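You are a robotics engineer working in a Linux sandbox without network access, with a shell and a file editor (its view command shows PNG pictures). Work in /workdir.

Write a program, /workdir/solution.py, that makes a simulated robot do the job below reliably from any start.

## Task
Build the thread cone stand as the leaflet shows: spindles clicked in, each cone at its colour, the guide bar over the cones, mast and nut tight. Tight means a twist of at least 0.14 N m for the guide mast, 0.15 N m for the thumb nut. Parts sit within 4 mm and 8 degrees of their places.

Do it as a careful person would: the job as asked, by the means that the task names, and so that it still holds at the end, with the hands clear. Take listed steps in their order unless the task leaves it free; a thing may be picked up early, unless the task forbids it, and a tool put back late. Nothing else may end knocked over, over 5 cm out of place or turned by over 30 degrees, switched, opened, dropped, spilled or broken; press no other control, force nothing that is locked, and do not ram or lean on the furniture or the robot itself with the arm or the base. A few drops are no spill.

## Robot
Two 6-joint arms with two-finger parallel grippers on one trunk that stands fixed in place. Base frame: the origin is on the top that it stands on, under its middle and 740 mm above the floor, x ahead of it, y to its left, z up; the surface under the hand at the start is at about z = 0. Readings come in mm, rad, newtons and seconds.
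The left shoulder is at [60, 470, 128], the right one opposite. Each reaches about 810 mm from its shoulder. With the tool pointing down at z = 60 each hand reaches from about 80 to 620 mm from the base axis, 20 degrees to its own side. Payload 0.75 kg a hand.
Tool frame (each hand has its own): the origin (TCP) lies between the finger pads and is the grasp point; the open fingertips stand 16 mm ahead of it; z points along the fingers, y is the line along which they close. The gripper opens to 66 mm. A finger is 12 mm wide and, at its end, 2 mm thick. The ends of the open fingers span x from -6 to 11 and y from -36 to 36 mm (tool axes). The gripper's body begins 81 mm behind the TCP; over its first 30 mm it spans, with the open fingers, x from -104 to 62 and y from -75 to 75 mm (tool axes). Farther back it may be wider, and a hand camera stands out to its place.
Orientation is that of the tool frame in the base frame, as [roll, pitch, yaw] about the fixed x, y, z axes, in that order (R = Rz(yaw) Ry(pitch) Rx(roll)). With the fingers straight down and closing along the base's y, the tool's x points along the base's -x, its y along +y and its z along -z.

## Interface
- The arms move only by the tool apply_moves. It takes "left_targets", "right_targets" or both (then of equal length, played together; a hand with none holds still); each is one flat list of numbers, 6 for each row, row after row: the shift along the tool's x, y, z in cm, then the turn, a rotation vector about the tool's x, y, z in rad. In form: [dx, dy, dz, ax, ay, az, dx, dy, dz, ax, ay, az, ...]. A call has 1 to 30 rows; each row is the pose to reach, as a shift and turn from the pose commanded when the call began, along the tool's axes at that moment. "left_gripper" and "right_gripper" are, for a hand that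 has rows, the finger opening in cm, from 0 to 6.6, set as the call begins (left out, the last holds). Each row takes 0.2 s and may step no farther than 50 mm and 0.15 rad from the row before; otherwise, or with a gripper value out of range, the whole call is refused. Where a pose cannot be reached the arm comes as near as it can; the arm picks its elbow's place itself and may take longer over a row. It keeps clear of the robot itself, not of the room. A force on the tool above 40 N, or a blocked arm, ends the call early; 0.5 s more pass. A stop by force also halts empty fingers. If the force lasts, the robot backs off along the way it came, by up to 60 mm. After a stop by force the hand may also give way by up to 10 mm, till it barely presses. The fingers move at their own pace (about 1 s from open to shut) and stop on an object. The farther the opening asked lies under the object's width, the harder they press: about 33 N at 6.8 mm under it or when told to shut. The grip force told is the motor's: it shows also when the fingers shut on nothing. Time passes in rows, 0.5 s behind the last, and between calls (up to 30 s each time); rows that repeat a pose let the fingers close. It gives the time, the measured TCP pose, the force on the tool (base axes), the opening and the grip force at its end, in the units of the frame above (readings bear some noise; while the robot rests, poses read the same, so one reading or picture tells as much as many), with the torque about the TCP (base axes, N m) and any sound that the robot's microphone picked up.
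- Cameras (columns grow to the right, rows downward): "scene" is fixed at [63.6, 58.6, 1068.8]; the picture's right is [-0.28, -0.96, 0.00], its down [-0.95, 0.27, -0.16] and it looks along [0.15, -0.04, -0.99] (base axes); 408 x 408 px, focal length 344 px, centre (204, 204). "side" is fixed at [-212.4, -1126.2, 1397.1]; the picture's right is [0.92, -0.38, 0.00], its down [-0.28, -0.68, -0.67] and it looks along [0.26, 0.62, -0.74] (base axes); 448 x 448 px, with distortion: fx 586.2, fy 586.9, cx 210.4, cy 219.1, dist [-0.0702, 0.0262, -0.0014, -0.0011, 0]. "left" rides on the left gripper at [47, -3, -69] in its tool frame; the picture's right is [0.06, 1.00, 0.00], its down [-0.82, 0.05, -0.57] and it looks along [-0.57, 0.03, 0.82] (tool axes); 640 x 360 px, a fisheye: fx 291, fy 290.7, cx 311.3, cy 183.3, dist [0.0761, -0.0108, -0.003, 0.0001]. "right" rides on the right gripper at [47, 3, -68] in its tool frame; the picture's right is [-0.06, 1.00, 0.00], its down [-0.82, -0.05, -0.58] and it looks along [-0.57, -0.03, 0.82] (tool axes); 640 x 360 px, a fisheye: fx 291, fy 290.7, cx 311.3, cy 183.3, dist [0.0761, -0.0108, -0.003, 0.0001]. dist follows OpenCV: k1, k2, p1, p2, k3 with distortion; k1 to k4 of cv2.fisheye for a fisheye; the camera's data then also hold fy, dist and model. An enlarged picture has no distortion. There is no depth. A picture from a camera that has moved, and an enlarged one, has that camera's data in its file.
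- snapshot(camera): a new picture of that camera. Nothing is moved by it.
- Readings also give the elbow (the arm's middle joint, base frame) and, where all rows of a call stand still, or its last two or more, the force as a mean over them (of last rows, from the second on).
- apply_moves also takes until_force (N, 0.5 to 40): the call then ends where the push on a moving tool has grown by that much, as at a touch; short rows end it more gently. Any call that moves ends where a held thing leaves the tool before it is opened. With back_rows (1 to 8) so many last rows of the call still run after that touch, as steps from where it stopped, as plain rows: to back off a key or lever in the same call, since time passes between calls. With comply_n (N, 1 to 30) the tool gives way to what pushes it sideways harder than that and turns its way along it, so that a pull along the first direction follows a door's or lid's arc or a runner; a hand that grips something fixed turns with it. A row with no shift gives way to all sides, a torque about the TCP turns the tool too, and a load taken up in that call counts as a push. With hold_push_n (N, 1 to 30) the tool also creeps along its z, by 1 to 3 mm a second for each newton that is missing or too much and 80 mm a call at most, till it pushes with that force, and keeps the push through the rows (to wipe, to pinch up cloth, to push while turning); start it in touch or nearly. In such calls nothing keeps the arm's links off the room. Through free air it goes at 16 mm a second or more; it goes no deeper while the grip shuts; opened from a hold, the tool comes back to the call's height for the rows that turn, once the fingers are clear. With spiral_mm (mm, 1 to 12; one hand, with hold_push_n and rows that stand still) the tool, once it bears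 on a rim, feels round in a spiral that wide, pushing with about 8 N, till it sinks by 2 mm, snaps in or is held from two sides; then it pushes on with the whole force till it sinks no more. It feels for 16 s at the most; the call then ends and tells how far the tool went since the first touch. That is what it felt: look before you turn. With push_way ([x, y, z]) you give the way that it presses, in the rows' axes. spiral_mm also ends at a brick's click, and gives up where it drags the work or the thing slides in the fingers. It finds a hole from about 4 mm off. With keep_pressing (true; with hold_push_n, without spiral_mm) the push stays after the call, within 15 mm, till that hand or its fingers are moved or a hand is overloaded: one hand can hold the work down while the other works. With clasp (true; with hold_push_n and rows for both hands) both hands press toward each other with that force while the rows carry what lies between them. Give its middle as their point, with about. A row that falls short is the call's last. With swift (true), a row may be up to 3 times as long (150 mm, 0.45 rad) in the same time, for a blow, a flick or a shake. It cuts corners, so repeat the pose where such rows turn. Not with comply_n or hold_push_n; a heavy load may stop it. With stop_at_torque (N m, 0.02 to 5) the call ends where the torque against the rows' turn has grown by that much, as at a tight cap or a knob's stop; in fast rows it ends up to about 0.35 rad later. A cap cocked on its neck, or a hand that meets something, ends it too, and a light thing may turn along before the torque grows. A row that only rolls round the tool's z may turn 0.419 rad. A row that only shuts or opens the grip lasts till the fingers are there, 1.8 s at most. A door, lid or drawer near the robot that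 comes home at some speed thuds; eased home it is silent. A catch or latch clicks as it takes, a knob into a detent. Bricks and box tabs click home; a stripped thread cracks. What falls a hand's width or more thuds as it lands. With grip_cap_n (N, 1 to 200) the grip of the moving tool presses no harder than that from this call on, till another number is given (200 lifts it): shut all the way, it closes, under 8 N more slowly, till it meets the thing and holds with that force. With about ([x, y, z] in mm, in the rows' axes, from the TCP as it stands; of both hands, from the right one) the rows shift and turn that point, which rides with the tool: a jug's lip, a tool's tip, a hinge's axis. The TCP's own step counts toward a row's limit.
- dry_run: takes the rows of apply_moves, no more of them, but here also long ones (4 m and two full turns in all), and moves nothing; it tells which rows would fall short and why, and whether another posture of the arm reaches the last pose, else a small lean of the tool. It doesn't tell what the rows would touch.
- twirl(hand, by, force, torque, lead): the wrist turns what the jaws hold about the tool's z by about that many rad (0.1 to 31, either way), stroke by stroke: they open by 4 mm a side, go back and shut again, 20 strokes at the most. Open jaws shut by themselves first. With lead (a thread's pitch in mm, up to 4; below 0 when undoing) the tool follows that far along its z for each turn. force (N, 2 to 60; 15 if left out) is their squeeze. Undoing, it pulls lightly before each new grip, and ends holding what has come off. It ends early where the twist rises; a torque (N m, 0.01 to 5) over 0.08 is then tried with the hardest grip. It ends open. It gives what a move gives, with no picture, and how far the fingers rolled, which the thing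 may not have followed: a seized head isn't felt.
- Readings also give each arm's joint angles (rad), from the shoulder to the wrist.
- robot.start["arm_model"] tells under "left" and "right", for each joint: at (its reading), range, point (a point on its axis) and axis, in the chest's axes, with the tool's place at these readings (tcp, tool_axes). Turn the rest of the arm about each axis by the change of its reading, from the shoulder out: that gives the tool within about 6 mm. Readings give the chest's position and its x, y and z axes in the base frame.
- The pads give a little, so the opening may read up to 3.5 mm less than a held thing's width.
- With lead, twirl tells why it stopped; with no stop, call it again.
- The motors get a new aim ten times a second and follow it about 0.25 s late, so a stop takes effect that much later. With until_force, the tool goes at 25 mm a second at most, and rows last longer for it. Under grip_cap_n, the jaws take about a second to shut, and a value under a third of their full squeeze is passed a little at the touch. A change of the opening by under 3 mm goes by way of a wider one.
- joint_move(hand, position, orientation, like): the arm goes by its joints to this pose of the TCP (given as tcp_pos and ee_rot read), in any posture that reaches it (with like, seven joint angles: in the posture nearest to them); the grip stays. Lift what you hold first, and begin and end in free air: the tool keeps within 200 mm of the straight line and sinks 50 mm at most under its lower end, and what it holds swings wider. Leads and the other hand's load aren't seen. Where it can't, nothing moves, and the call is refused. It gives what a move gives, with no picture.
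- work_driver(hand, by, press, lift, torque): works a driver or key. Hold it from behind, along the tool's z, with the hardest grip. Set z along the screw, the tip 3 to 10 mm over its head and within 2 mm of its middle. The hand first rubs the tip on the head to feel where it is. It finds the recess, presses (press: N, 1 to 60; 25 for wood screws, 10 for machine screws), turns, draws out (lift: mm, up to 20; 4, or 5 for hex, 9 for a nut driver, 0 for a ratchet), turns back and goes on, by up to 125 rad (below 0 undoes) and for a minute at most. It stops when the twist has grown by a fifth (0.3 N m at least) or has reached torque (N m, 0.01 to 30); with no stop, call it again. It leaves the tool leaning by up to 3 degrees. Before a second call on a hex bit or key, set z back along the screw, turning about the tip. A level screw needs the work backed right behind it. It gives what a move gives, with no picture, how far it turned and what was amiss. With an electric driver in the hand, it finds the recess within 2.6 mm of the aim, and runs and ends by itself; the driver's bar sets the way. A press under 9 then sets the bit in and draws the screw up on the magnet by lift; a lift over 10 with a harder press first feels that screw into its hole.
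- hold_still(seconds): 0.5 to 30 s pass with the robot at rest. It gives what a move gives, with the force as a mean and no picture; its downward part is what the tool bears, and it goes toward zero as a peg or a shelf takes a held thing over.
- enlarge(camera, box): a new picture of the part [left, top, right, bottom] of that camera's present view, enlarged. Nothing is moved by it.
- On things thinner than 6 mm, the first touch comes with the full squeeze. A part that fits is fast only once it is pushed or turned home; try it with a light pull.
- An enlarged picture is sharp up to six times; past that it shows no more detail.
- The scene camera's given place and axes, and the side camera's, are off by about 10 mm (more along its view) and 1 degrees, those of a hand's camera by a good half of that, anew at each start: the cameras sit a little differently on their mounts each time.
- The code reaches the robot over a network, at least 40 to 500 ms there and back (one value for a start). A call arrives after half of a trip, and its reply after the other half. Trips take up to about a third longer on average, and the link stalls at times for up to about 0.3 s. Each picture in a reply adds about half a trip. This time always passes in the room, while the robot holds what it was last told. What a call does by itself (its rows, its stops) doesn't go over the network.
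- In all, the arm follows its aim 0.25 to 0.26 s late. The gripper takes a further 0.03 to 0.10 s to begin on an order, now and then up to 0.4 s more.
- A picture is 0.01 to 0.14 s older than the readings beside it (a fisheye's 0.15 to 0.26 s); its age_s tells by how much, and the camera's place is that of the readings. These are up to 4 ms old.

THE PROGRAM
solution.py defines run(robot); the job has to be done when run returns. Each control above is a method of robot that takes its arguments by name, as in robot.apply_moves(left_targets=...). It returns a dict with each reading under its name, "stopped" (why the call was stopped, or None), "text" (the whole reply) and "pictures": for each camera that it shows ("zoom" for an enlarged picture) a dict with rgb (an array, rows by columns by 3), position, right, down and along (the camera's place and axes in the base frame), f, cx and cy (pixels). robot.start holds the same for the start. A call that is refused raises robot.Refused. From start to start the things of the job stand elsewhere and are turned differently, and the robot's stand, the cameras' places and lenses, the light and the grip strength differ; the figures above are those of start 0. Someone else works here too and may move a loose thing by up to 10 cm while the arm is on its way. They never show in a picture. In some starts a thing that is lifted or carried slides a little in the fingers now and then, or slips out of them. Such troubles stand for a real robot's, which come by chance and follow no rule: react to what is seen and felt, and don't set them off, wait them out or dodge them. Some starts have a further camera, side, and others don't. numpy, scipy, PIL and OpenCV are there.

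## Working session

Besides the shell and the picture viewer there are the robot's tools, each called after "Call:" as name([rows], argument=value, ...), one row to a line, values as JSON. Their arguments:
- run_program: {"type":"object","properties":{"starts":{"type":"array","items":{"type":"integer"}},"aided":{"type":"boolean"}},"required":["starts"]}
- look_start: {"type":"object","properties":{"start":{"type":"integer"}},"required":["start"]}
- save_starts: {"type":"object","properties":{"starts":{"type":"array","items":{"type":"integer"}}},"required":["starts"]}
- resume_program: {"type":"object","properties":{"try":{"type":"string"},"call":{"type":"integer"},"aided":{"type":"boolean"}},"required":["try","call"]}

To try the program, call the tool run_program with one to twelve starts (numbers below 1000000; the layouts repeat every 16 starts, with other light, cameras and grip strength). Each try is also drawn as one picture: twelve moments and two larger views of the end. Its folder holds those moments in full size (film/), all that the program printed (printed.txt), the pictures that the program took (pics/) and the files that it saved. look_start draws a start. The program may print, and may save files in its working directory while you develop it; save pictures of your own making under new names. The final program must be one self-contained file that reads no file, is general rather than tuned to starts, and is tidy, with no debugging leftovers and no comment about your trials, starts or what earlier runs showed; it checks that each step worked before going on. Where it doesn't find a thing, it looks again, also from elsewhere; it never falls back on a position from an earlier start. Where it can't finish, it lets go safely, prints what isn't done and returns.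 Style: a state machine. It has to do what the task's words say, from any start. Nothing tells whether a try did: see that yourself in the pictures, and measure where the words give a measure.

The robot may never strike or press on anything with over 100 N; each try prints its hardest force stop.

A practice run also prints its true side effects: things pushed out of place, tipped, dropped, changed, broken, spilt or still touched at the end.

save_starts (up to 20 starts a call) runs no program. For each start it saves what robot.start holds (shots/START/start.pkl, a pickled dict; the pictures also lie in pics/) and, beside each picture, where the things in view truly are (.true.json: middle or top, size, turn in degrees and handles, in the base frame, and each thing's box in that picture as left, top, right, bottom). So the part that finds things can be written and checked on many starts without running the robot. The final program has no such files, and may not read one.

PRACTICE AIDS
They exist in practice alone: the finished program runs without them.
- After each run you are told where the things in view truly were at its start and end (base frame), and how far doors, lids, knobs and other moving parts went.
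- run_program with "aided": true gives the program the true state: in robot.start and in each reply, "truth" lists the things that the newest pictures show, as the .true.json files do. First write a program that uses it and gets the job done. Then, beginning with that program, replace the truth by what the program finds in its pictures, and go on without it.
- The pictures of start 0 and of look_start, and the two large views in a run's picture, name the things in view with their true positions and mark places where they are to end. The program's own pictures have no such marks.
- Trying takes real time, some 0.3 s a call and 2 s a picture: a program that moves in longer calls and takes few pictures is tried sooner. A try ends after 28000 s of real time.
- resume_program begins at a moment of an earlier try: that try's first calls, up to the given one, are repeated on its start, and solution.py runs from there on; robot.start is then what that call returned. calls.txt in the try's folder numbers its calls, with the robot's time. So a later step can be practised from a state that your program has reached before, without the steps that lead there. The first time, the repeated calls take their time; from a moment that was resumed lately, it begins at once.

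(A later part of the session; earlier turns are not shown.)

```bash
cd /workdir; cat dev/dj.py; cat tmp/ed.py; cat dev/s8.py; cat dev/vw.py; ls runs | tail -15
```

```text
import os, pickle, sys, time, traceback
np.set_printoptions(linewidth=220,precision=1,suppress=True)
LOG=[]; STATE=['']; NOTES=open('notes.txt','a')
class Counter:
    def __init__(s,robot,n=0): s.__dict__.update(_r=robot,n=n,start=robot.start,Refused=robot.Refused,truth=robot.start.get('truth'))
    def __getattr__(s,name):
        f=getattr(s._r,name)
        def g(**k):
            s.n+=1; r=f(**k)
            if r.get('truth'): s.truth=r['truth']
            new={k:v for k,v in r.items() if not k.startswith(('left','right','chest')) and k not in('time_s','text','pictures','truth','stopped')}
            if r.get('heard') or r.get('stopped'): note('  reply',name,r.get('heard'),(r.get('stopped') or '')[:75])
            return r
        return g
def note(*a):
    print(f'[{JOB.link.robot.n if JOB else 0}]',*a,file=NOTES,flush=True)
JOB=None
def _name(shape): return next((k for k,o in globals().items() if o is shape),None)
_picture=Link.picture
def picture(self,camera,box=None):
    v=_picture(self,camera,box); v.n=self.robot.n; v.file=f"{v.n:03d}_{camera if box is None else 'zoom'}.png"; v.state=STATE[0]; v.fits=[]; v.camera=camera
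    v.q={h.side:h.q for h in JOB.hands}.get(camera); flush(); LOG.append(v); return v
Link.picture=picture
def flush():
    for i,v in enumerate(LOG[:-8]):
        if not isinstance(v,dict): LOG[i]=slim(v)
def slim(v):
    if isinstance(v,dict): return v
    d={k:x for k,x in v.__dict__.items() if k not in('rgb','cache')}; d['covers']=[(_name(s),T) for s,T in v.covers]; return d
_fit_shape=fit_shape
def fit_shape(shape,prior,spread,views,*a,**k):
    r=_fit_shape(shape,prior,spread,views,*a,**k); d=difference(r[0],prior)
    if hasattr(views[0],'fits'): views[0].fits.append((_name(shape),prior,spread,r[0],r[1]))
    if STATE[0] not in('survey','search'):
        rel=inverse(JOB.layout.base)@r[0]
        note('  fit',_name(shape),'%.2f'%r[1],'moved',d[:3],np.degrees(d[3:]),'at',rel[:3,3],np.degrees(rel[:2,2]),'sd',length(r[2][:3]).round(2).tolist())
    return r
_fit_edges=Bench.fit_edges
def fit_edges(self,view,doubt,*a,**k):
    T=view.T; r=_fit_edges(self,view,doubt,*a,**k); d=difference(view.T,T); view.edges=r[2:]; view.predicted=T
    note('  look',r[2:],d[:3],np.degrees(d[3:]),'sd %.1f'%np.sqrt(np.diag(doubt)[:3].max()),'base',r[1][:2,3],'%.2f'%np.degrees(yaw_of(r[1]))); return r
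Bench.fit_edges=fit_edges
TRACE=[]
def tracing(name):
    f=getattr(Arm,name)
    def g(self,*a,**k):
        r=f(self,*a,**k); p=carry(inverse(JOB.layout.base),self.held[:3,3] if self.part else self.tool[:3,3]); TRACE.append(f"{name[:2]}{p[0]:.1f},{p[1]:.1f},{p[2]:.1f}"+(f"(F{self.force[2]:.0f})" if name=='sink' else '')); return r
    setattr(Arm,name,g)
for _n in('steer','sink','glide'): tracing(_n)
_twist=Hand.twist
def twist(self):
    r=_twist(self); TRACE.append('%.2f:%.2f'%(self.q[5],r)); return r
Hand.twist=twist
def traced(cls,name):
    f=getattr(cls,name)
    def g(self,*a,**k):
        del TRACE[:-1]
        try: r=f(self,*a,**k)
        except Trouble: note(' ',name,'FAILED',*TRACE); raise
        note(' ',name,r if r is not None else '',*TRACE,'tw %.2f'%_twist(self) if name=='stroke' else ''); return r
    setattr(cls,name,g)
for _n in('feed','lower','click','settle','stroke'): traced(Hand,_n)
_fingers=Arm.fingers
def fingers(self,opening,*a,**k):
    _fingers(self,opening,*a,**k)
    if opening==0: note('  shut',self.width,self.read('finger_force'))
Arm.fingers=fingers
_take=Surveyor.take_stock
def take_stock(self,finder,*a):
    L=self.layout; before={p:p.T for p in L.parts}; t=time.process_time(); _take(self,finder,*a); n=JOB.link.robot.n
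    note('  stock %.0fs'%(time.process_time()-t),'lost',*map(str,L.lost()),'|',*[f"{p}:{p.T[:3,3]},{np.degrees(tilt_of(p.T)):.0f}".replace('  ',' ') for p in L.parts if p.T is not None and (before[p] is None or p.shape.apart(before[p],p.T)>5)])
    im=np.ascontiguousarray(finder.view.rgb[:,:,::-1].clip(0,255).astype(np.uint8)); cv2.imwrite(f'table_{n}.jpg',im,[cv2.IMWRITE_JPEG_QUALITY,97])
    pickle.dump({k:x for k,x in finder.view.__dict__.items() if k in('size','focal','centre','fisheye','told','T','hand')},open(f'table_{n}.pkl','wb'))
    for s,T in L.solids():
        for u in finder.view.project(carry(T,Sighting(s,T,finder.view,True).points)): cv2.circle(im,tuple(np.clip(u,-9,5000).round().astype(int).tolist()),0,(255,0,255),-1)
    cv2.imwrite(f'stock_{n}.jpg',im)
Surveyor.take_stock=take_stock
_ffit=Finder.fit
def ffit(self,part,T):
    r=_ffit(self,part,T)
    if r[0]>.3 and JOB.troubles: note('    try',part,'%.2f'%r[0],r[1][:3,3],'%.0f'%np.degrees(tilt_of(r[1])))
    return r
Finder.fit=ffit
def checkpoint(job,state):
    G=globals(); named={id(v):k for k,v in G.items() if (isinstance(v,type) and v.__module__==View.__module__) or (k.isupper() and k!='JOB' and type(v).__module__==View.__module__)}
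    for k,v in KINDS.items():
        named[id(v)]='@kind:'+k
    class P(pickle.Pickler):
        def persistent_id(s,o):
            if o is job.link.robot: return '@robot'
            if o is job.layout.pictures: return '@pictures'
            if any(o is h.lens.rgb for h in job.hands): return '@none'
            for c,b in job.surveyor.backgrounds.items():
                if o is b:
                    f=os.path.abspath(f'bg_{c}.pkl')
                    if not os.path.exists(f): pickle.dump([x.astype(np.float16) for x in b],open(f,'wb'))
                    return '@bg:'+c
            if isinstance(o,dict) and 'pictures' in o and o is job.link.readings: return '@readings'
            return named.get(id(o))
    for h in job.hands: h.newest=(None,None)
    with open(f'ck_{job.link.robot.n}.pkl','wb') as f: pickle.dump((job.link.robot.n,state.__name__,{k:v for k,v in job.link.readings.items() if k!='pictures'}),f); P(f).dump(job)
def restore(path,robot):
    with open(path,'rb') as f:
        n,state,readings=pickle.load(f); c=Counter(robot,n)
        class U(pickle.Unpickler):
            def persistent_load(s,k):
                return tuple(x.astype(np.float32) for x in pickle.load(open(os.path.dirname(path)+f'/bg_{k[4:]}.pkl','rb'))) if k.startswith('@bg:') else c if k=='@robot' else None if k=='@none' else readings if k=='@readings' else Bench().pictures if k=='@pictures' else KINDS[k[6:]] if k.startswith('@kind:') else globals()[k]
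        job=U(f).load()
    return job,getattr(job,state)
def tru(name,cam='scene'):
    return [(t['centre'],t.get('tilt'),t['yaw']) for t in JOB.link.robot.snapshot(camera=cam).get('truth',[]) if name in t['name']]
RESUME=None; UNTIL=None
def run(robot):
    global JOB
    if RESUME: JOB,state=restore('/workdir/runs/'+RESUME,robot)
    else: JOB=Job(Counter(robot)); state=JOB.begin
    t0=time.time()
    def wrap(name):
        f=getattr(Job,name)
        def g(self):
            STATE[0]=name; checkpoint(self,g); t=self.transfer
            if UNTIL and UNTIL(self,name): return None
            note(name.upper(),'t=%.0f'%self.link.readings['time_s'],'real %.0f'%(time.time()-t0),f"{t.hand.side} {t.part} -> {t.seat} h={t.grasp.height} lean={np.degrees(t.grasp.lean):.0f}" if name=='pick' else '')
            try: return f(self)
            except Trouble as e: note('TROUBLE',e); raise
            except Exception as e: note('ERROR',traceback.format_exc()); raise
        g.__name__=name; setattr(Job,name,g)
    for name in('begin','survey','search','calibrate','choose','pick','set_down','place','let_go','inspect','straighten','fasten','recover','carry_on','put_away','finish','give_up'):
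        if hasattr(Job,name): wrap(name)
    try: JOB.run(getattr(JOB,state.__name__))
    finally:
        pickle.dump([slim(v) for v in LOG],open('views.pkl','wb'))
        print('calls',JOB.link.robot.n,'real %.0f'%(time.time()-t0),'done',sum(s.done for s in JOB.layout.seats),'troubles',JOB.troubles)
def sub(f,a,b,cnt=1):
    f='/workdir/src/'+f if '/' not in f else f
    s=open(f).read(); assert s.count(a)>=1,(f,a); open(f,'w').write(s.replace(a,b) if cnt==0 else s.replace(a,b,cnt))
def between(f,a,b,new):
    f='/workdir/src/'+f if '/' not in f else f
    s=open(f).read(); i=s.index(a); j=s.index(b,i) if b else len(s); open(f,'w').write(s[:i]+new+s[j:])
A,B,C,D,E,F,G,H,I,J,K='a_head.py b_geom.py c_arm.py d_locate.py e_fingers.py f_room.py g_shapes.py h_layout.py i_hand.py j_survey.py k_job.py'.split()
from s7 import *
import json,os,resource,faulthandler
faulthandler.dump_traceback_later(100)
class Replay:
    def __init__(s,d,first=1): s.files=sorted([f for f in glob.glob(d+'/pics/*.png') if int(os.path.basename(f).split('_')[0])>=first],key=lambda f:int(os.path.basename(f).split('_')[0]))
    def picture(s,camera,box=None):
        f=s.files.pop(0); j=json.load(open(f[:-3]+'json')); j['rgb']=cv2.imread(f)[:,:,::-1]; return View(j)
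if __name__=='__main__':
    v=table_view(Replay(glob.glob('/workdir/runs/'+sys.argv[1])[0]),'scene'); print(v.size); cv2.imwrite('../tmp/a.png',cv2.resize(bgr(v),(900,900)))
    L=Layout(); L.shoulders=[np.array([60,s*470,128]) for s in(1,-1)]; S=Surveyor(L); t=time.time(); S.survey('scene',v); print(time.time()-t,*map(str,L.lost()),resource.getrusage(0).ru_maxrss/1e3)
from core import *
# vw.py run n1 n2 ... (call numbers or ranges a-b or state regex) : pictures with fits drawn
import re,os
def views(run):
    d=glob.glob(f'/workdir/runs/{run}*')[0]; out=[]
    for e in pickle.load(open(d+'/views.pkl','rb')):
        v=View.__new__(View); v.__dict__.update(e); v.cache={}; v.covers=[(globals()[s],T) for s,T in e['covers']]; out.append(v)
    files=sorted([f for f in glob.glob(d+'/pics/*.png') if not os.path.basename(f).startswith('000')],key=lambda f:int(os.path.basename(f).split('_')[0]))[-len(out):]
    for v,f in zip(out,files): v.path=f
    return out
def rgb(v):
    v.rgb=cv2.imread(v.path)[:,:,::-1].astype(np.float32); return v
if __name__=='__main__':
    V=views(sys.argv[1]); ims=[]; size=int(os.environ.get('S',420)); n=int(os.environ.get('N',4))
    for a in sys.argv[2:]:
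        m=re.fullmatch(r'(\d+)(?:-(\d+))?(z?)',a)
        for v in V:
            if (int(m[1])<=v.n<=int(m[2] or m[1]) and (not m[3] or 'zoom' in v.file)) if m else re.search(a,v.state+' '+v.file+' '+' '.join(f[0] for f in v.fits)):
                rgb(v); im=overlay(v,globals()[v.fits[-1][0]],v.fits[-1][3]) if v.fits else cv2.convertScaleAbs(bgr(v),alpha=1.2)
                im=cv2.resize(im,(size,size*im.shape[0]//im.shape[1]),interpolation=cv2.INTER_AREA); cv2.putText(im,f"{v.n} {v.state} "+' '.join('%.2f'%f[4] for f in v.fits),(5,18),0,.55,(0,255,255),2); ims.append(im)
    montage(ims[:24],n)
024_start29
024_start30
024_start31
025_start32
025_start33
025_start34
025_start35
025_start36
025_start37
025_start38
025_start39
025_start40
025_start41
025_start42
025_start43
```

```bash
cd /workdir; for s in 35 36 37 40 41 43; do echo == $s; grep -n -i "TROUBLE\|ERROR\|stroke" runs/025_start$s/notes.txt | cut -c1-220 | head -24; done
```

```text
== 35
39:[74]   stroke 0.0 gl0.3,0.7,174.6 tw 0.02
42:[78]   stroke 0.0 gl0.3,0.7,174.6 tw 0.07
45:[83]   stroke 0.0 si-0.4,1.0,174.8(F2) tw 0.04
48:[87]   stroke 0.0 si-0.4,1.0,174.8(F2) tw 0.06
52:[104]   stroke 0.2866046480213988 gl-0.3,0.9,172.9 0.21:0.16 0.26:0.18 0.31:0.20 0.35:0.18 0.40:0.24 0.45:0.27 0.50:0.23 0.56:0.27 0.60:0.33 0.64:0.38 0.70:0.28 0.75:0.23 tw 0.23
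184:[316] TROUBLE the adapter is not where it was
313:[502]   stroke 0.0 si-0.2,0.7,190.0(F-1) tw 0.07
325:[516]   stroke 0.0 gl0.6,-0.3,204.9 tw 0.05
328:[522]   stroke 0.0 gl0.2,0.3,205.3 tw 0.06
331:[528]   stroke 0.0 gl-0.8,0.4,205.2 tw 0.02
334:[534]   stroke 0.0 gl-0.2,-0.5,204.6 tw 0.06
337:[540]   stroke 0.0 gl0.3,-1.1,205.0 tw 0.04
340:[546]   stroke 0.0 gl-0.2,0.5,204.8 tw 0.04
344:[564]   stroke 0.2616847390402917 gl0.3,0.1,204.5 -1.89:0.14 -1.84:0.16 -1.79:0.19 -1.75:0.19 -1.70:0.26 -1.65:0.28 -1.60:0.30 -1.55:0.30 -1.50:0.32 -1.44:0.11 -1.40:0.31 -1.35:0.23 tw 0.23
== 36
39:[68]   stroke 0.0 gl0.4,0.5,174.7 tw 0.05
42:[72]   stroke 0.0 gl0.4,0.5,174.7 tw 0.05
45:[77]   stroke 0.0 si0.2,0.1,174.5(F2) tw 0.04
48:[82]   stroke 0.0 gl0.0,-0.2,173.2 tw 0.03
52:[99]   stroke 0.20365303172756596 si0.8,-0.7,173.1(F-0) -0.09:0.21 -0.04:0.21 0.01:0.21 0.06:0.23 0.11:0.24 0.16:0.29 0.20:0.24 0.26:0.27 0.31:0.21 0.36:0.21 0.41:0.14 0.46:0.15 tw 0.15
314:[527]   stroke 0.0 si-0.0,0.3,189.7(F-1) tw 0.07
326:[541]   stroke 0.0 si0.5,-0.4,202.9(F4) tw 0.07
329:[547]   stroke 0.0 gl0.2,-0.6,204.3 tw 0.01
332:[553]   stroke 0.0 gl-0.1,0.1,205.0 tw 0.04
335:[559]   stroke 0.0 gl-0.1,0.1,204.7 tw 0.05
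338:[565]   stroke 0.0 gl0.6,0.2,204.6 tw 0.03
342:[583]   stroke 0.20144209746616007 gl-0.1,-0.7,205.6 1.66:0.12 1.71:0.14 1.76:0.19 1.81:0.19 1.86:0.23 1.91:0.24 1.96:0.25 2.01:0.18 2.06:0.18 2.11:0.16 2.16:0.23 2.21:0.21 tw 0.21
357:[596] TROUBLE the bar does not show on the mast
372:[611] TROUBLE the bar does not show on the mast
387:[626] TROUBLE the bar does not show on the mast
402:[641] TROUBLE the bar does not show on the mast
417:[656] TROUBLE the bar does not show on the mast
432:[671] TROUBLE the bar does not show on the mast
447:[686] TROUBLE the bar does not show on the mast
462:[701] TROUBLE the bar does not show on the mast
477:[716] TROUBLE the bar does not show on the mast
492:[731] TROUBLE the bar does not show on the mast
507:[746] TROUBLE the bar does not show on the mast
522:[761] TROUBLE the bar does not show on the mast
== 37
39:[79]   stroke 0.0 gl-0.0,0.7,174.6 tw 0.03
42:[83]   stroke 0.0 gl-0.0,0.7,174.6 tw 0.08
45:[90]   stroke 0.0 si0.3,0.6,176.3(F2) tw 0.03
48:[95]   stroke 0.0 gl0.6,-0.3,176.1 tw 0.04
52:[112]   stroke 0.2651498728120653 si0.3,1.0,174.9(F0) 0.31:0.25 0.36:0.28 0.41:0.31 0.45:0.33 0.50:0.33 0.55:0.27 0.61:0.18 0.66:0.18 0.71:0.25 0.76:0.32 0.80:0.37 0.86:0.29 tw 0.29
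195:[364] TROUBLE something is in the way of the fingers
324:[560]   stroke 0.0 si-0.3,0.2,189.3(F1) tw 0.00
326:[561] TROUBLE the right arm cannot reach there
344:[584]   stroke 0.0 gl-0.3,0.5,205.4 tw 0.04
347:[590]   stroke 0.0 gl-1.2,0.2,204.6 tw 0.06
350:[596]   stroke 0.0 gl-0.4,0.4,205.0 tw 0.00
353:[602]   stroke 0.0 gl-1.2,0.5,205.6 tw 0.02
356:[608]   stroke 0.0 gl-0.3,0.4,205.3 tw 0.07
359:[614]   stroke 0.0 gl0.3,-0.4,204.4 tw 0.05
363:[632]   stroke 0.3516729907123331 gl1.0,-0.7,205.7 -1.92:0.13 -1.87:0.20 -1.83:0.18 -1.78:0.21 -1.73:0.24 -1.68:0.24 -1.64:0.32 -1.59:0.32 -1.54:0.32 -1.49:0.40 -1.44:0.38 -1.39:0.37 tw 0.37
== 40
39:[72]   stroke 0.0 st0.6,0.5,174.2 tw 0.02
42:[76]   stroke 0.0 st0.6,0.5,174.2 tw 0.04
45:[82]   stroke 0.0 si-0.1,-0.9,176.0(F2) tw 0.05
48:[86]   stroke 0.0 si-0.1,-0.9,176.0(F2) tw 0.07
52:[103]   stroke 0.280107252225785 gl0.2,0.8,174.7 0.66:0.21 0.71:0.23 0.75:0.28 0.80:0.29 0.85:0.25 0.90:0.32 0.95:0.35 1.00:0.29 1.06:0.25 1.11:0.22 1.15:0.24 1.20:0.33 tw 0.33
290:[463]   stroke 0.0 si-0.4,-0.8,189.3(F8) tw 0.02
302:[478]   stroke 0.0 st0.1,0.1,206.1 tw 0.03
305:[484]   stroke 0.0 gl-0.4,0.2,204.4 tw 0.05
308:[490]   stroke 0.0 gl-0.7,0.2,204.9 tw 0.08
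311:[496]   stroke 0.0 gl-0.1,0.5,205.5 tw 0.08
314:[502]   stroke 0.0 gl0.6,-0.5,205.0 tw 0.10
318:[520]   stroke 0.3125539318087264 gl-0.4,0.3,205.1 1.38:0.17 1.43:0.17 1.47:0.20 1.52:0.24 1.57:0.26 1.62:0.28 1.66:0.31 1.72:0.27 1.76:0.39 1.82:0.32 1.86:0.37 1.92:0.22 tw 0.22
== 41
39:[78]   stroke 0.0 gl-0.7,0.7,175.5 tw 0.05
42:[82]   stroke 0.0 gl-0.7,0.7,175.5 tw 0.03
45:[87]   stroke 0.0 gl-0.9,0.1,173.0 tw 0.05
48:[92]   stroke 0.0 si-0.4,1.1,175.6(F-1) tw 0.01
52:[110]   stroke 0.256936177135244 st0.9,0.8,171.6 -0.26:0.12 -0.21:0.17 -0.17:0.20 -0.11:0.21 -0.07:0.23 -0.02:0.26 0.03:0.25 0.08:0.27 0.13:0.28 0.18:0.29 0.23:0.23 0.28:0.22 tw 0.22
289:[463]   stroke 0.0 si-0.6,-0.4,189.7(F9) tw 0.02
301:[476]   stroke 0.0 gl-0.1,-0.6,204.7 tw 0.05
304:[482]   stroke 0.0 gl0.1,-0.3,205.5 tw 0.03
307:[488]   stroke 0.0 gl1.1,0.4,205.0 tw 0.07
310:[494]   stroke 0.0 gl-0.3,0.5,204.1 tw 0.04
313:[500]   stroke 0.0 gl0.2,0.3,204.3 tw 0.05
316:[506]   stroke 0.0 gl-0.5,0.0,205.0 tw 0.03
320:[524]   stroke 0.31357818033101403 gl-0.0,-0.2,204.5 -2.26:0.16 -2.21:0.16 -2.16:0.18 -2.11:0.20 -2.06:0.19 -2.01:0.19 -1.97:0.25 -1.92:0.30 -1.87:0.30 -1.82:0.34 -1.78:0.36 -1.72:0.33 tw 0.33
== 43
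39:[84]   stroke 0.0 st0.2,0.3,175.1 tw 0.06
42:[92]   stroke 0.0 st-0.2,1.0,172.3 tw 0.05
45:[97]   stroke 0.0 gl-0.3,-0.9,172.4 tw 0.04
48:[103]   stroke 0.0 si1.3,-0.1,176.2(F-3) tw 0.02
52:[122]   stroke 0.2626116041124453 st-0.3,-0.3,173.4 0.27:0.21 0.31:0.24 0.36:0.29 0.41:0.27 0.46:0.31 0.51:0.27 0.56:0.28 0.62:0.25 0.67:0.21 0.71:0.23 0.76:0.27 0.81:0.33 tw 0.33
293:[500]   stroke 0.0 si-0.1,-0.6,189.7(F14) tw 0.02
305:[514]   stroke 0.0 gl0.8,-0.2,205.6 tw 0.04
308:[520]   stroke 0.0 gl0.8,-0.1,206.8 tw 0.05
311:[526]   stroke 0.0 gl-0.4,-0.7,203.4 tw 0.05
314:[532]   stroke 0.0 gl-0.0,-0.4,205.7 tw 0.03
317:[538]   stroke 0.0 gl-0.2,0.2,204.4 tw 0.01
321:[556]   stroke 0.2962815267665058 gl0.2,0.6,205.1 1.42:0.16 1.47:0.24 1.52:0.24 1.57:0.26 1.61:0.32 1.66:0.32 1.71:0.31 1.76:0.28 1.81:0.23 1.86:0.33 1.91:0.27 1.97:0.36 tw 0.36
```

```bash
cd /workdir; ls runs/025_start36 | grep -v "^ck_\|^table\|^stock"; ls runs/025_start36/film; sed -n 305,372p runs/025_start36/notes.txt | cut -c1-200; cat runs/025_start36/printed.txt | head -30
```

```text
bg_scene.pkl
calls.txt
film
film.png
notes.txt
pics
printed.txt
solution.py
views.pkl
00_0s.png
01_78s.png
02_140s.png
03_259s.png
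04_408s.png
05_642s.png
06_945s.png
07_1174s.png
08_1318s.png
09_1459s.png
10_1573s.png
11_1686s.png
[506]   fit NUT 0.67 moved [-0.1  0.1  0.2] [1.1 0.1 0. ] at [-86.7 -62.    9.4] [ 0.1 -0.6] sd [0.1, 0.08, 0.23]
[508]   settle  gl-87.0,-61.8,28.1 
[509]   shut 26.6 21.1
[511]   fit NUT 0.72 moved [ 0.2 -0.5 -0.8] [-0.1 -0.2  0. ] at [-87.2 -62.1  38.4] [-0.1 -0.4] sd [0.12, 0.1, 0.18]
[511] PLACE t=1061 real 1230 
[515]   look (9, 4) [-0.1 -0.   0. ] [-0.  0.  0.] sd 0.5 base [314.4  59.2] 0.66
[516]   fit NUT 0.73 moved [ 0.  0. -0.] [-0.1 -0.  -0. ] at [ -1.1  10.1 224.8] [0.1 0. ] sd [0.08, 0.13, 0.17]
[517]   fit MAST 0.74 moved [0. 0. 0.] [-0.2 -0.2 -0. ] at [-0. -0. 25.] [-0.2  0.2] sd [0.0, 0.0, 0.0]
[526]   feed True gl-2.0,-0.2,197.3 st-1.7,0.0,197.4 st-1.4,-0.1,197.6 st-0.1,0.5,196.3 st-0.3,1.2,195.5 st-0.6,1.5,195.9 st-0.7,1.4,197.7 si-0.0,0.3,189.7(F-1) 
[527]   stroke 0.0 si-0.0,0.3,189.7(F-1) tw 0.07
[527] LET_GO t=1098 real 1274 
[529] INSPECT t=1102 real 1277 
[530]   look (7, 0) [-0.1 -0.  -0. ] [-0.  0.  0.] sd 0.5 base [314.4  59.6] 0.63
[531]   fit NUT 0.68 moved [-0.   0.2  1. ] [-0.6 -0.6 -0. ] at [ -0.1  -0.1 189.5] [-0.1 -0.5] sd [0.09, 0.09, 0.22]
[531] STRAIGHTEN t=1102 real 1279 
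[532]   look (7, 0) [-0.1 -0.  -0. ] [-0.  0.  0.] sd 0.5 base [314.4  59.6] 0.63
[533]   fit BAR 0.64 moved [ 0.4 -0.4  0.1] [-0.  -0.2 -0.1] at [  0.4  -0.4 175.1] [-0.2  0.1] sd [0.1, 0.1, 0.27]
[533] FASTEN t=1102 real 1282 
[536]   look (17, 7) [-0.1  0.4 -0.5] [-0.  0.  0.] sd 0.5 base [314.4  59.3] 0.64
[539]   settle  gl0.7,-0.4,207.6 si0.5,-0.4,202.9(F4) 
[540]   shut 26.6 20.6
[541]   stroke 0.0 si0.5,-0.4,202.9(F4) tw 0.07
[545]   settle  gl0.2,-0.6,204.3 
[546]   shut 26.6 20.6
[547]   stroke 0.0 gl0.2,-0.6,204.3 tw 0.01
[551]   settle  gl-0.1,0.1,205.0 
[552]   shut 26.6 21.3
[553]   stroke 0.0 gl-0.1,0.1,205.0 tw 0.04
[557]   settle  gl-0.1,0.1,204.7 
[558]   shut 26.6 21.1
[559]   stroke 0.0 gl-0.1,0.1,204.7 tw 0.05
[563]   settle  gl0.6,0.2,204.6 
[564]   shut 26.6 21.2
[565]   stroke 0.0 gl0.6,0.2,204.6 tw 0.03
[569]   settle  gl-0.1,-0.7,205.6 
[570]   shut 26.6 20.9
[571]   reply apply_moves None stopped in row 23 (left hand): the torque grew by the amount asked; the com
[583]   stroke 0.20144209746616007 gl-0.1,-0.7,205.6 1.66:0.12 1.71:0.14 1.76:0.19 1.81:0.19 1.86:0.23 1.91:0.24 1.96:0.25 2.01:0.18 2.06:0.18 2.11:0.16 2.16:0.23 2.21:0.21 tw 0.21
[585] INSPECT t=1234 real 1480 
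[586]   look (5, 1) [ 0.2 -0.2 -0.3] [-0. -0.  0.] sd 0.5 base [313.9  59.4] 0.58
[587]   fit NUT 0.73 moved [-0.5  0.1  0.4] [ 0.3  0.  -0. ] at [ -0.5   0.1 184.4] [ 0.  -0.3] sd [0.1, 0.08, 0.19]
[587] CHOOSE t=1234 real 1483 
[587] STRAIGHTEN t=1234 real 1483 
[588]   look (5, 1) [ 0.2 -0.1 -0.3] [-0. -0.  0.] sd 0.5 base [313.8  59.4] 0.65
[589]   fit BAR 0.27 moved [-1.1 -0.4  0.4] [ 0.  -0.2 -0.5] at [ -1.1  -0.4 175.4] [-0.2 -0. ] sd [0.14, 0.25, 0.38]
[589]   fit BAR 0.20 moved [-3.1 -0.2  2.1] [-0.1 -1.1 -1.2] at [ -3.1  -0.2 177.1] [-1.1  0.1] sd [0.32, 0.39, 0.87]
[592]   look (5, 71) [0.  0.1 0.2] [ 0. -0.  0.] sd 0.5 base [314.3  59.3] 0.58
[593]   fit BAR 0.19 moved [0.1 0.1 0.8] [-0.4 -0.1  2.8] at [  0.1   0.1 175.8] [-0.1  0.4] sd [0.18, 0.19, 0.29]
[593]   fit BAR 0.19 moved [-0.4  2.1  0.3] [-0.7 -1.1 46.8] at [ -0.4   2.1 175.3] [-1.3  0.2] sd [0.19, 0.32, 0.53]
[595]   look (7, 195) [-0.3 -0.1 -0.1] [ 0.  0. -0.] sd 0.5 base [314.2  59.3] 0.66
[596]   fit BAR 0.23 moved [ 0.  -0.2  0.1] [ -0.   -0.  -19.9] at [  0.   -0.2 175.1] [-0.  0.] sd [0.28, 0.22, 0.24]
[596]   fit BAR 0.29 moved [3.1 0.4 3.8] [-0.   0.9  0.7] at [  3.1   0.4 178.8] [ 0.9 -0. ] sd [0.56, 0.33, 0.52]
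[596] TROUBLE the bar does not show on the mast
[596] RECOVER t=1251 real 1496 
[597] SURVEY t=1255 real 1498 
[605]   look (29, 34) [-0.4  0.1  0.9] [-0. -0. -0.] sd 1.5 base [314.2  59.9] 0.61
[605]     try rack 0.53 [250.5 343.6   9.6] 0
[605]   stock 0s lost |
[605] CALIBRATE t=1261 real 1507 
[605] CHOOSE t=1261 real 1507 
[605] STRAIGHTEN t=1261 real 1507 
[607]   look (5, 70) [-0.   0.1 -0.1] [ 0. -0.  0.] sd 0.5 base [314.3  59.4] 0.59
[608]   fit BAR 0.18 moved [-0.2 -0.3  0.6] [-0.4 -0.1  2.9] at [ -0.2  -0.3 175.6] [-0.1  0.4] sd [0.18, 0.24, 0.29]
[608]   fit BAR 0.19 moved [-1.5  2.1 -0.1] [-0.3  0.8 48.6] at [ -1.5   2.1 174.9] [0.6 0.6] sd [0.2, 0.32, 0.52]
[610]   look (7, 202) [-0.3  0.1  0.1] [ 0.  0. -0.] sd 0.5 base [314.2  59.4] 0.65
[611]   fit BAR 0.18 moved [ 0.3 -0.4  0.5] [  0.   -0.  -20.5] at [  0.3  -0.4 175.5] [-0. -0.] sd [0.28, 0.21, 0.28]
[611]   fit BAR 0.25 moved [ 0.1 -1.9  2.2] [ -0.3   0.5 -21.3] at [  0.1  -1.9 177.2] [0.5 0.2] sd [0.32, 0.21, 0.28]
[611] TROUBLE the bar does not show on the mast
straighten: the bar does not show on the mast
straighten: the bar does not show on the mast
straighten: the bar does not show on the mast
straighten: the bar does not show on the mast
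straighten: the bar does not show on the mast
straighten: the bar does not show on the mast
straighten: the bar does not show on the mast
straighten: the bar does not show on the mast
straighten: the bar does not show on the mast
straighten: the bar does not show on the mast
straighten: the bar does not show on the mast
straighten: the bar does not show on the mast
straighten: the bar does not show on the mast
straighten: the bar does not show on the mast
straighten: the bar does not show on the mast
straighten: the bar does not show on the mast
The stand is built.
calls 823 real 1822 done 15 troubles 16
```

```bash
cd /workdir; sed -n 525,590p runs/025_start36/calls.txt | cut -c1-200
```

```text
525 1090.6 s apply_moves
526 1092.4 s apply_moves
527 1098.3 s apply_moves
528 1100.1 s apply_moves
529 1102.1 s apply_moves
530 1102.4 s snapshot
531 1102.9 s enlarge
532 1103.4 s snapshot
533 1104.1 s enlarge
534 1111.5 s apply_moves
535 1117.7 s apply_moves
536 1118.0 s snapshot
537 1119.8 s apply_moves
538 1121.4 s apply_moves
539 1122.8 s apply_moves
540 1124.5 s apply_moves
541 1132.5 s apply_moves
542 1134.1 s apply_moves
543 1135.7 s apply_moves
544 1139.6 s apply_moves
545 1141.0 s apply_moves
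546 1142.8 s apply_moves
547 1149.4 s apply_moves
548 1151.0 s apply_moves
549 1152.4 s apply_moves
550 1156.4 s apply_moves
551 1158.0 s apply_moves
552 1159.8 s apply_moves
553 1166.5 s apply_moves
554 1168.1 s apply_moves
555 1169.7 s apply_moves
556 1173.8 s apply_moves
557 1175.4 s apply_moves
558 1177.1 s apply_moves
559 1183.3 s apply_moves
560 1185.1 s apply_moves
561 1186.7 s apply_moves
562 1190.7 s apply_moves
563 1192.3 s apply_moves
564 1194.0 s apply_moves
565 1200.2 s apply_moves
566 1202.0 s apply_moves
567 1203.4 s apply_moves
568 1207.4 s apply_moves
569 1209.0 s apply_moves
570 1210.8 s apply_moves
571 1216.4 s apply_moves
572 1217.6 s apply_moves
573 1218.8 s apply_moves
574 1220.0 s apply_moves
575 1221.2 s apply_moves
576 1222.4 s apply_moves
577 1223.6 s apply_moves
578 1224.8 s apply_moves
579 1226.0 s apply_moves
580 1227.1 s apply_moves
581 1228.3 s apply_moves
582 1229.5 s apply_moves
583 1230.7 s apply_moves
584 1232.3 s apply_moves
585 1234.3 s apply_moves
586 1234.6 s snapshot
587 1235.1 s enlarge
588 1235.7 s snapshot
589 1236.2 s enlarge
590 1237.7 s joint_move
```

View /workdir/runs/025_start36/film/07_1174s.png

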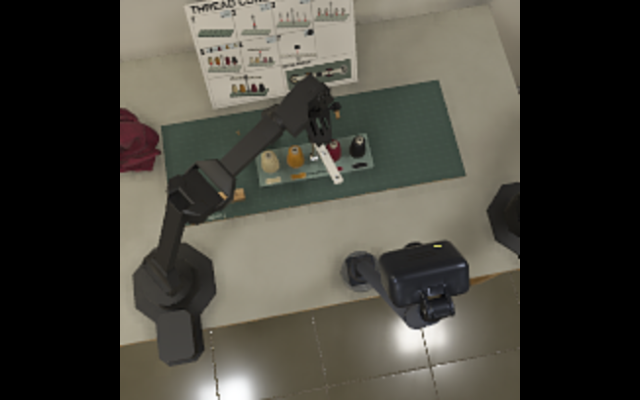

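```bash
cd /workdir/dev; OMP_NUM_THREADS=1 python vw.py 025_start36 530-536 586-596
```

```text
(no output)
```

View /workdir/tmp/a.png

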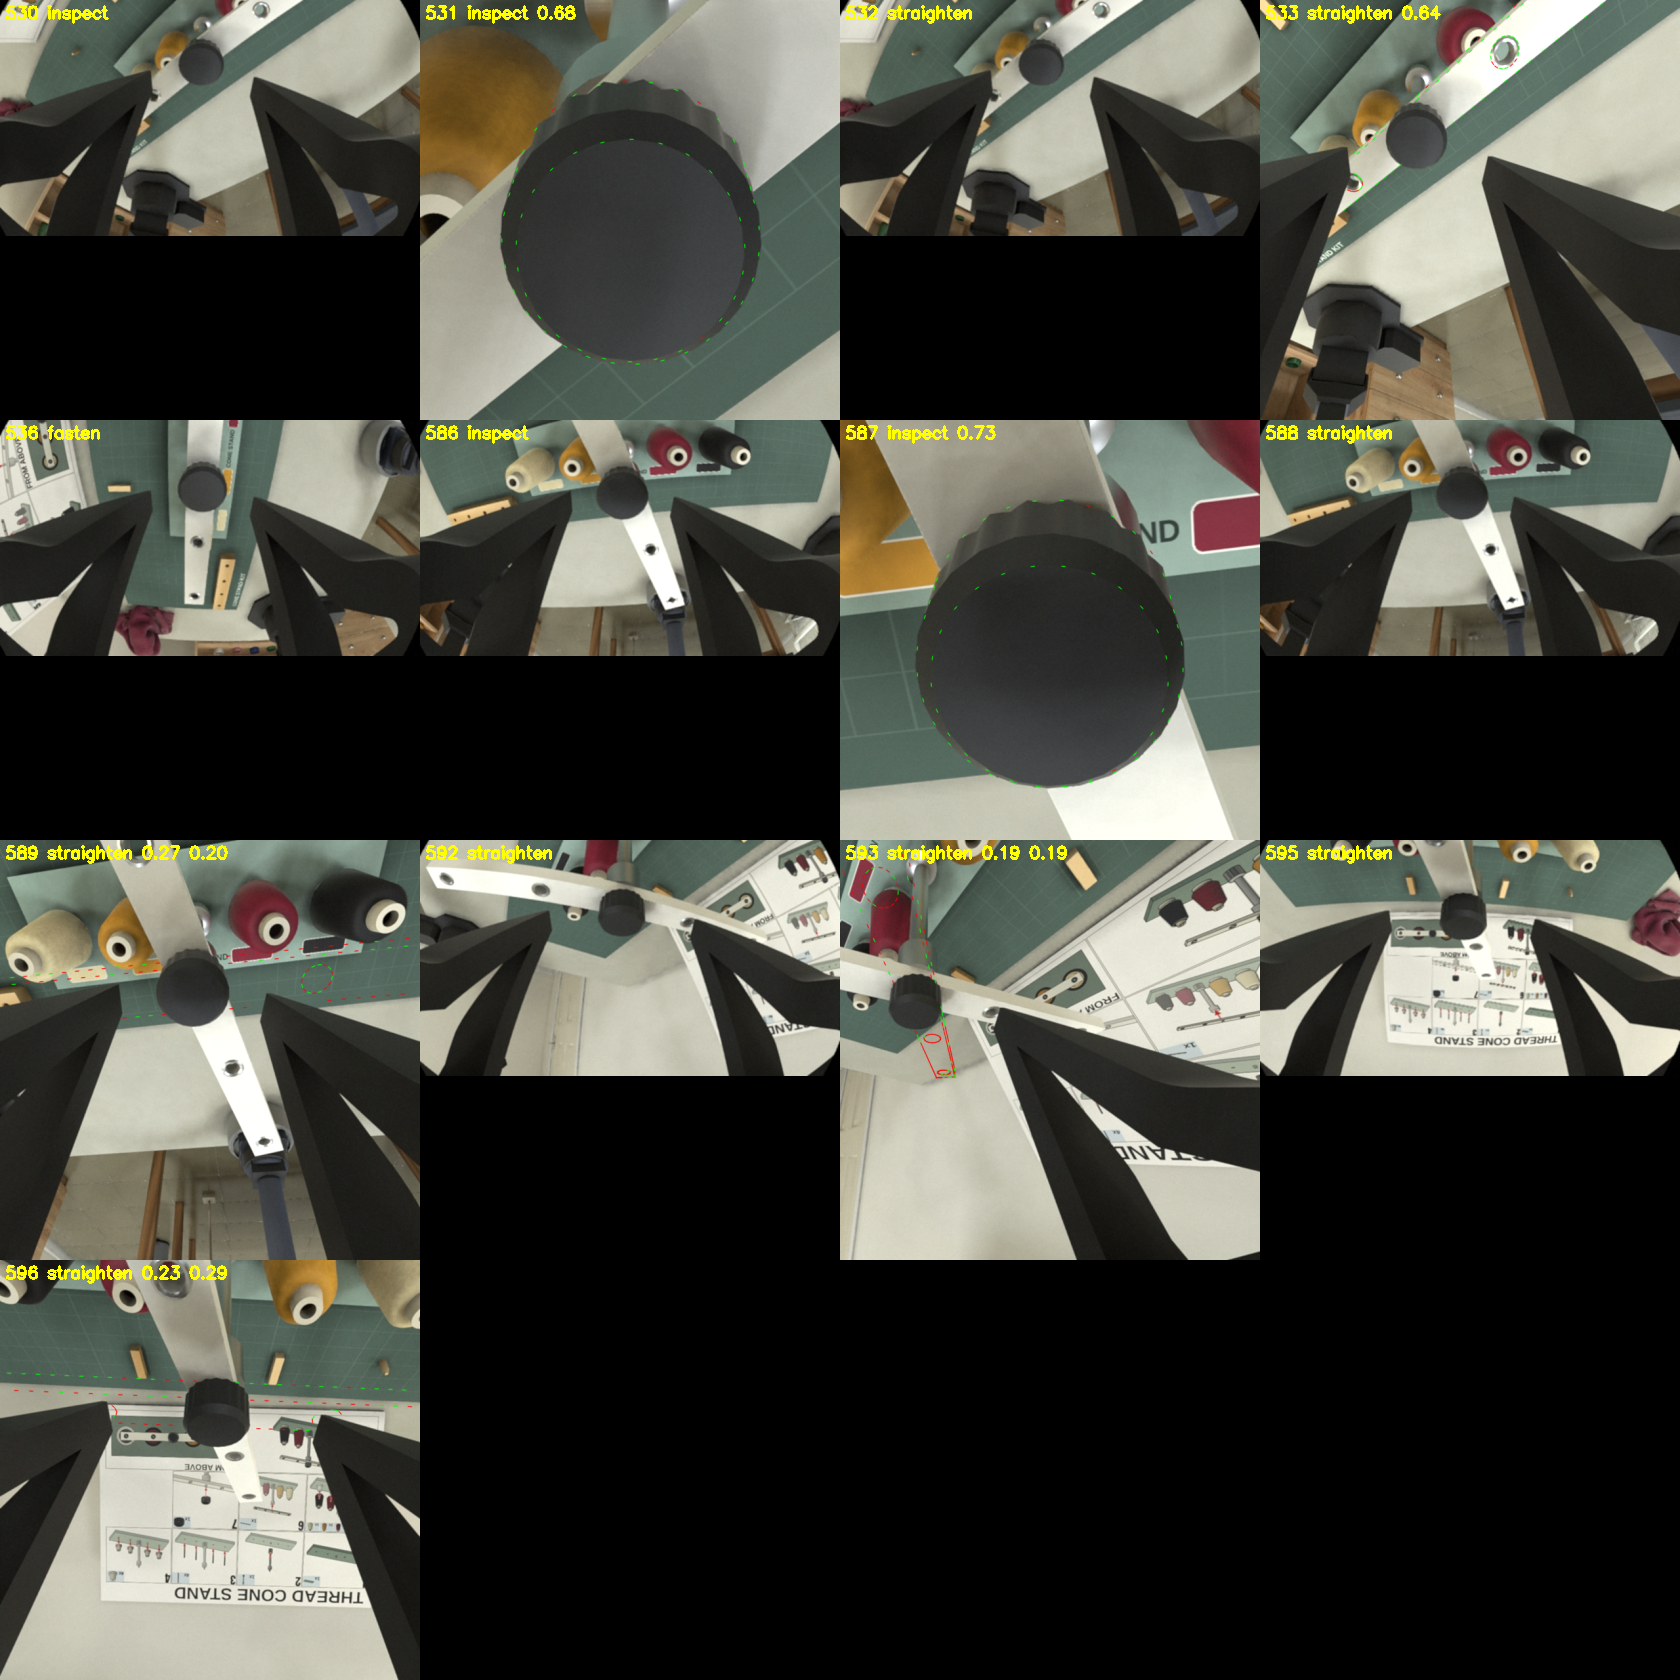

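```bash
cd /workdir; sed -n 176,205p runs/025_start35/notes.txt | cut -c1-220; echo; sed -n 186,204p runs/025_start37/notes.txt | cut -c1-220; grep -h "fit MAST" runs/025_start3[567]/notes.txt | sed -n 1,15p | cut -c1-150; cat dev/core.py | head -40
```

```text
[310] INSPECT t=652 real 804 
[311]   look (29, 94) [-0.1 -0.2  0. ] [-0.  0.  0.] sd 0.5 base [321.8 -47.2] -0.19
[312]   fit ADAPTER 0.85 moved [-0.2 -0.4 -0.7] [-0.8 -0.7  0. ] at [  0.2 117.7  24.7] [-0.1  0.2] sd [0.04, 0.08, 0.16]
[312] CHOOSE t=652 real 806 
[312] PICK t=652 real 807 left adapter -> adapter at -50 mm h=23 lean=60
[315]   look (0, 20) [-0.1 -0.2  0.6] [0.1 0.1 0.1] sd 0.6 base [321.8 -47.2] -0.19
[316]   fit ADAPTER 0.10 moved [-1.   6.2  1.1] [ 0.9 -0.4  0.4] at [-123.   358.6    8.4] [-22.3  -0.7] sd [1.42, 0.39, 1.17]
[316]   fit ADAPTER 0.29 moved [10.3 12.2  3.9] [  0.1 -19.8   0.1] at [-111.7  364.6   11.2] [-38.5   0.1] sd [1.61, 0.52, 1.45]
[316] TROUBLE the adapter is not where it was
[316] RECOVER t=663 real 818 
[318] SURVEY t=669 real 821 
[330]   look (69, 652) [-0.  -0.1  0. ] [ 0. -0.  0.] sd 1.5 base [321.9 -47. ] -0.11
[330]     try cream cone 0.75 [ 132.9 -320.3    0.5] 0
[330]     try amber cone 0.82 [ 343.2 -385.2   11.3] 0
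[330]     try red cone 0.77 [ 241.9 -250.2    8.5] 1
[330]     try black cone 0.59 [ 378.8 -276.6    7.9] 1
[330]     try rack 0.64 [262.2 237.4   9.2] 0
[330]     try bar 0.54 [454.  -56.5  22.8] 0
[330]     try nut 0.69 [ 403.  -142.8    7.1] 2
[330]     try adapter 0.62 [162.  347.7  -0.1] 0
[330]     try adapter 0.34 [ 140.8 -298.2    0.3] 3
[330]   stock 2s lost | adapter:[162. 347.7 -0.1],0
[330] CALIBRATE t=679 real 839 
[330] CHOOSE t=679 real 839 
[330] PICK t=679 real 841 left adapter -> adapter at -50 mm h=23 lean=60
[333]   look (0, 2) [ 0.4 -0.3  1.2] [-0.  -0.1 -0. ] sd 0.8 base [321.9 -47. ] -0.11
[334]   fit ADAPTER 0.89 moved [-0.4 -1.3 -0.4] [ 0.1 -0.1  0. ] at [-161.1  393.1   -0.6] [-0.  0.] sd [0.08, 0.18, 0.04]
[337]   settle  gl-163.8,387.7,26.9 st-162.6,388.1,26.5 
[338]   shut 23.2 28.0
[340]   fit ADAPTER 0.86 moved [-0.4  0.2 -0.1] [ 0.   0.4 -0. ] at [-160.2  392.3   28.2] [0.1 0.4] sd [0.08, 0.16, 0.04]

[356]   lower  si0.6,118.0,88.0(F1) gl0.3,117.8,27.2 si0.4,117.9,25.2(F6) si0.4,117.9,25.0(F8) 
[356] LET_GO t=733 real 862 
[358] INSPECT t=737 real 865 
[359]   look (37, 134) [-0.   0.1  0.2] [ 0.  -0.1 -0.1] sd 0.5 base [316.1 -39. ] -0.85
[360]   fit ADAPTER 0.85 moved [-0.   0.1 -0.3] [-1.2 -0.9 -0. ] at [  0.4 118.   24.7] [-0.1  0.1] sd [0.07, 0.12, 0.17]
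[360] CHOOSE t=737 real 868 
[360] PICK t=737 real 869 left adapter -> adapter at -50 mm h=23 lean=60
[363]   look (0, 23) [-0.9 -0.5 -0.4] [0.  0.1 0. ] sd 0.6 base [316.1 -39. ] -0.85
[364]   fit ADAPTER 0.88 moved [-0.  -1.5  1.1] [-2.3  0.3 -0. ] at [-14.3 313.9  10.1] [0.  0.6] sd [0.09, 0.21, 0.04]
[364] TROUBLE something is in the way of the fingers
[364] RECOVER t=748 real 878 
[365] SURVEY t=751 real 878 
[376]   look (60, 645) [-0.1 -0.1 -0.1] [ 0. -0.  0.] sd 1.5 base [316.1 -39. ] -0.82
[376]     try cream cone 0.74 [ 237.6 -406.8   12.3] 0
[376]     try amber cone 0.66 [ 308.6 -454.8   22.7] 95
[376]     try red cone 0.72 [ 117.6 -290.3   -3.2] 1
[376]     try black cone 0.53 [ 350.6 -312.2    7.3] 1
[376]     try rack 0.58 [259.9 246.7   9.8] 1
[376]     try bar 0.52 [448.9 -50.6  22.8] 0
[45]   fit MAST 0.71 moved [-0.4  0.7  0.4] [-0.1  0.1 -0. ] at [119.9 190.5   8.8] [-0.1  0.2] sd [0.13, 0.16, 0.15]
[51]   fit MAST 0.69 moved [ 2.7 -3.  -0.1] [-1.2 -1.  -0. ] at [120.1 190.3  34.9] [-0.6  0.8] sd [0.14, 0.17, 0.08]
[54]   fit MAST 0.71 moved [-0.1  0.2  0. ] [ 0.1  0.1 -0. ] at [-1.7  3.6 54.5] [ 0.5 -0.8] sd [0.1, 0.2, 0.08]
[65]   fit MAST 0.71 moved [ 0.2 -2.2 -0. ] [-1.4 -0.2 -0. ] at [ 0.2  0.  30. ] [-0.1  0.3] sd [0.1, 0.19, 0.16]
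[108]   fit MAST 0.75 moved [0.4 0.3 0.3] [ 0.  -0.2  0. ] at [ 0.4  0.3 25.3] [-0.2 -0. ] sd [0.09, 0.05, 0.17]
[460]   fit MAST 0.80 moved [0. 0. 0.] [0.2 0.3 0. ] at [-0. -0. 25.] [ 0.3 -0.2] sd [0.0, 0.0, 0.0]
[472]   fit MAST 0.87 moved [0. 0. 0.] [0.1 0.3 0. ] at [-0. -0. 25.] [ 0.3 -0.1] sd [0.0, 0.0, 0.0]
[497]   fit MAST 0.80 moved [0. 0. 0.] [-0.2 -0.1  0. ] at [-0. -0. 25.] [-0.1  0.2] sd [0.0, 0.0, 0.0]
[42]   fit MAST 0.64 moved [ 0.6 -0.1 -0.6] [-0.3 -0.1 -0. ] at [121.1 189.5   8.6] [-0.2  0.3] sd [0.12, 0.07, 0.19]
[50]   fit MAST 0.57 moved [ 0.9 -1.4 -0.4] [-0.7 -0.3 -0. ] at [120.8 189.5  34.7] [-0.3  0.3] sd [0.1, 0.07, 0.08]
[53]   fit MAST 0.62 moved [-0.1  0.1  0.1] [-0.  0.  0.] at [-1.2  2.6 55.6] [ 0.4 -0.4] sd [0.07, 0.09, 0.08]
[61]   fit MAST 0.74 moved [ 1.  -1.6 -0.3] [-1.2 -0.8 -0. ] at [ 0.3  0.4 29.8] [-0.2  0.2] sd [0.07, 0.1, 0.16]
[103]   fit MAST 0.75 moved [ 0.4 -0.3  0.1] [-0.3 -0.   0. ] at [ 0.4 -0.3 25.1] [-0.   0.3] sd [0.05, 0.09, 0.19]
[469]   fit MAST 0.65 moved [0. 0. 0.] [-0.5 -0.2  0. ] at [ 0. -0. 25.] [-0.2  0.5] sd [0.0, 0.0, 0.0]
[517]   fit MAST 0.74 moved [0. 0. 0.] [-0.2 -0.2 -0. ] at [-0. -0. 25.] [-0.2  0.2] sd [0.0, 0.0, 0.0]
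import glob,pickle,sys
for _f in sorted(glob.glob('/workdir/src/*.py')): exec(compile(open(_f).read(),_f,'exec'))
np.set_printoptions(linewidth=200,precision=2,suppress=True)
def bgr(v): return np.ascontiguousarray(np.clip(v.rgb if hasattr(v,'rgb') else v,0,255).astype(np.uint8)[:,:,::-1])
def montage(ims,n,name='/workdir/tmp/a.png',size=None):
    if size: ims=[cv2.resize(i,size,interpolation=cv2.INTER_AREA if i.shape[1]>size[0] else cv2.INTER_CUBIC) for i in ims]
    H=max(i.shape[0] for i in ims);W=max(i.shape[1] for i in ims)
    ims=[cv2.copyMakeBorder(i,0,H-i.shape[0],0,W-i.shape[1],cv2.BORDER_CONSTANT) for i in ims]
    ims+=[np.zeros_like(ims[0])]*(-len(ims)%n)
    cv2.imwrite(name,np.vstack([np.hstack(ims[i:i+n]) for i in range(0,len(ims),n)]))
def dots(im,uv,col=(0,0,255),r=1):
    for u in np.reshape(uv,(-1,2)):
        if np.abs(u).max()<5000: cv2.circle(im,(int(round(u[0]*4)),int(round(u[1]*4))),r*4,col,-1,cv2.LINE_AA,2)
def load(run,name='log.pkl'):
    D=pickle.load(open(f'/workdir/runs/{run}/{name}','rb'))
    for e in D['log']:
        if 'view' in e:
            v=View.__new__(View); v.__dict__.update(e['view']); v.rgb=v.rgb.astype(np.float32); e['v']=v; v.hand=v.__dict__.get('hand'); v.covers=v.__dict__.get('covers',[])
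    return D

def overlay(v,shape,T,gain=1.2):
    im=cv2.convertScaleAbs(bgr(v),alpha=gain); s=Sighting(shape,T,v)
    if len(s.points)==0: return im
    uv=v.project(carry(T,s.points)); px,cl=s.measure(T,.4)
    for u,a,c,p in zip(uv,s.along,cl,px):
        ok=c>.3 and length(u-p)<max(1,.2*s.scale)
        cv2.line(im,tuple(((u-3*a)*16).astype(int)),tuple(((u+3*a)*16).astype(int)),(0,255,0) if ok else (0,0,255),1,cv2.LINE_AA,4)
    return im
```

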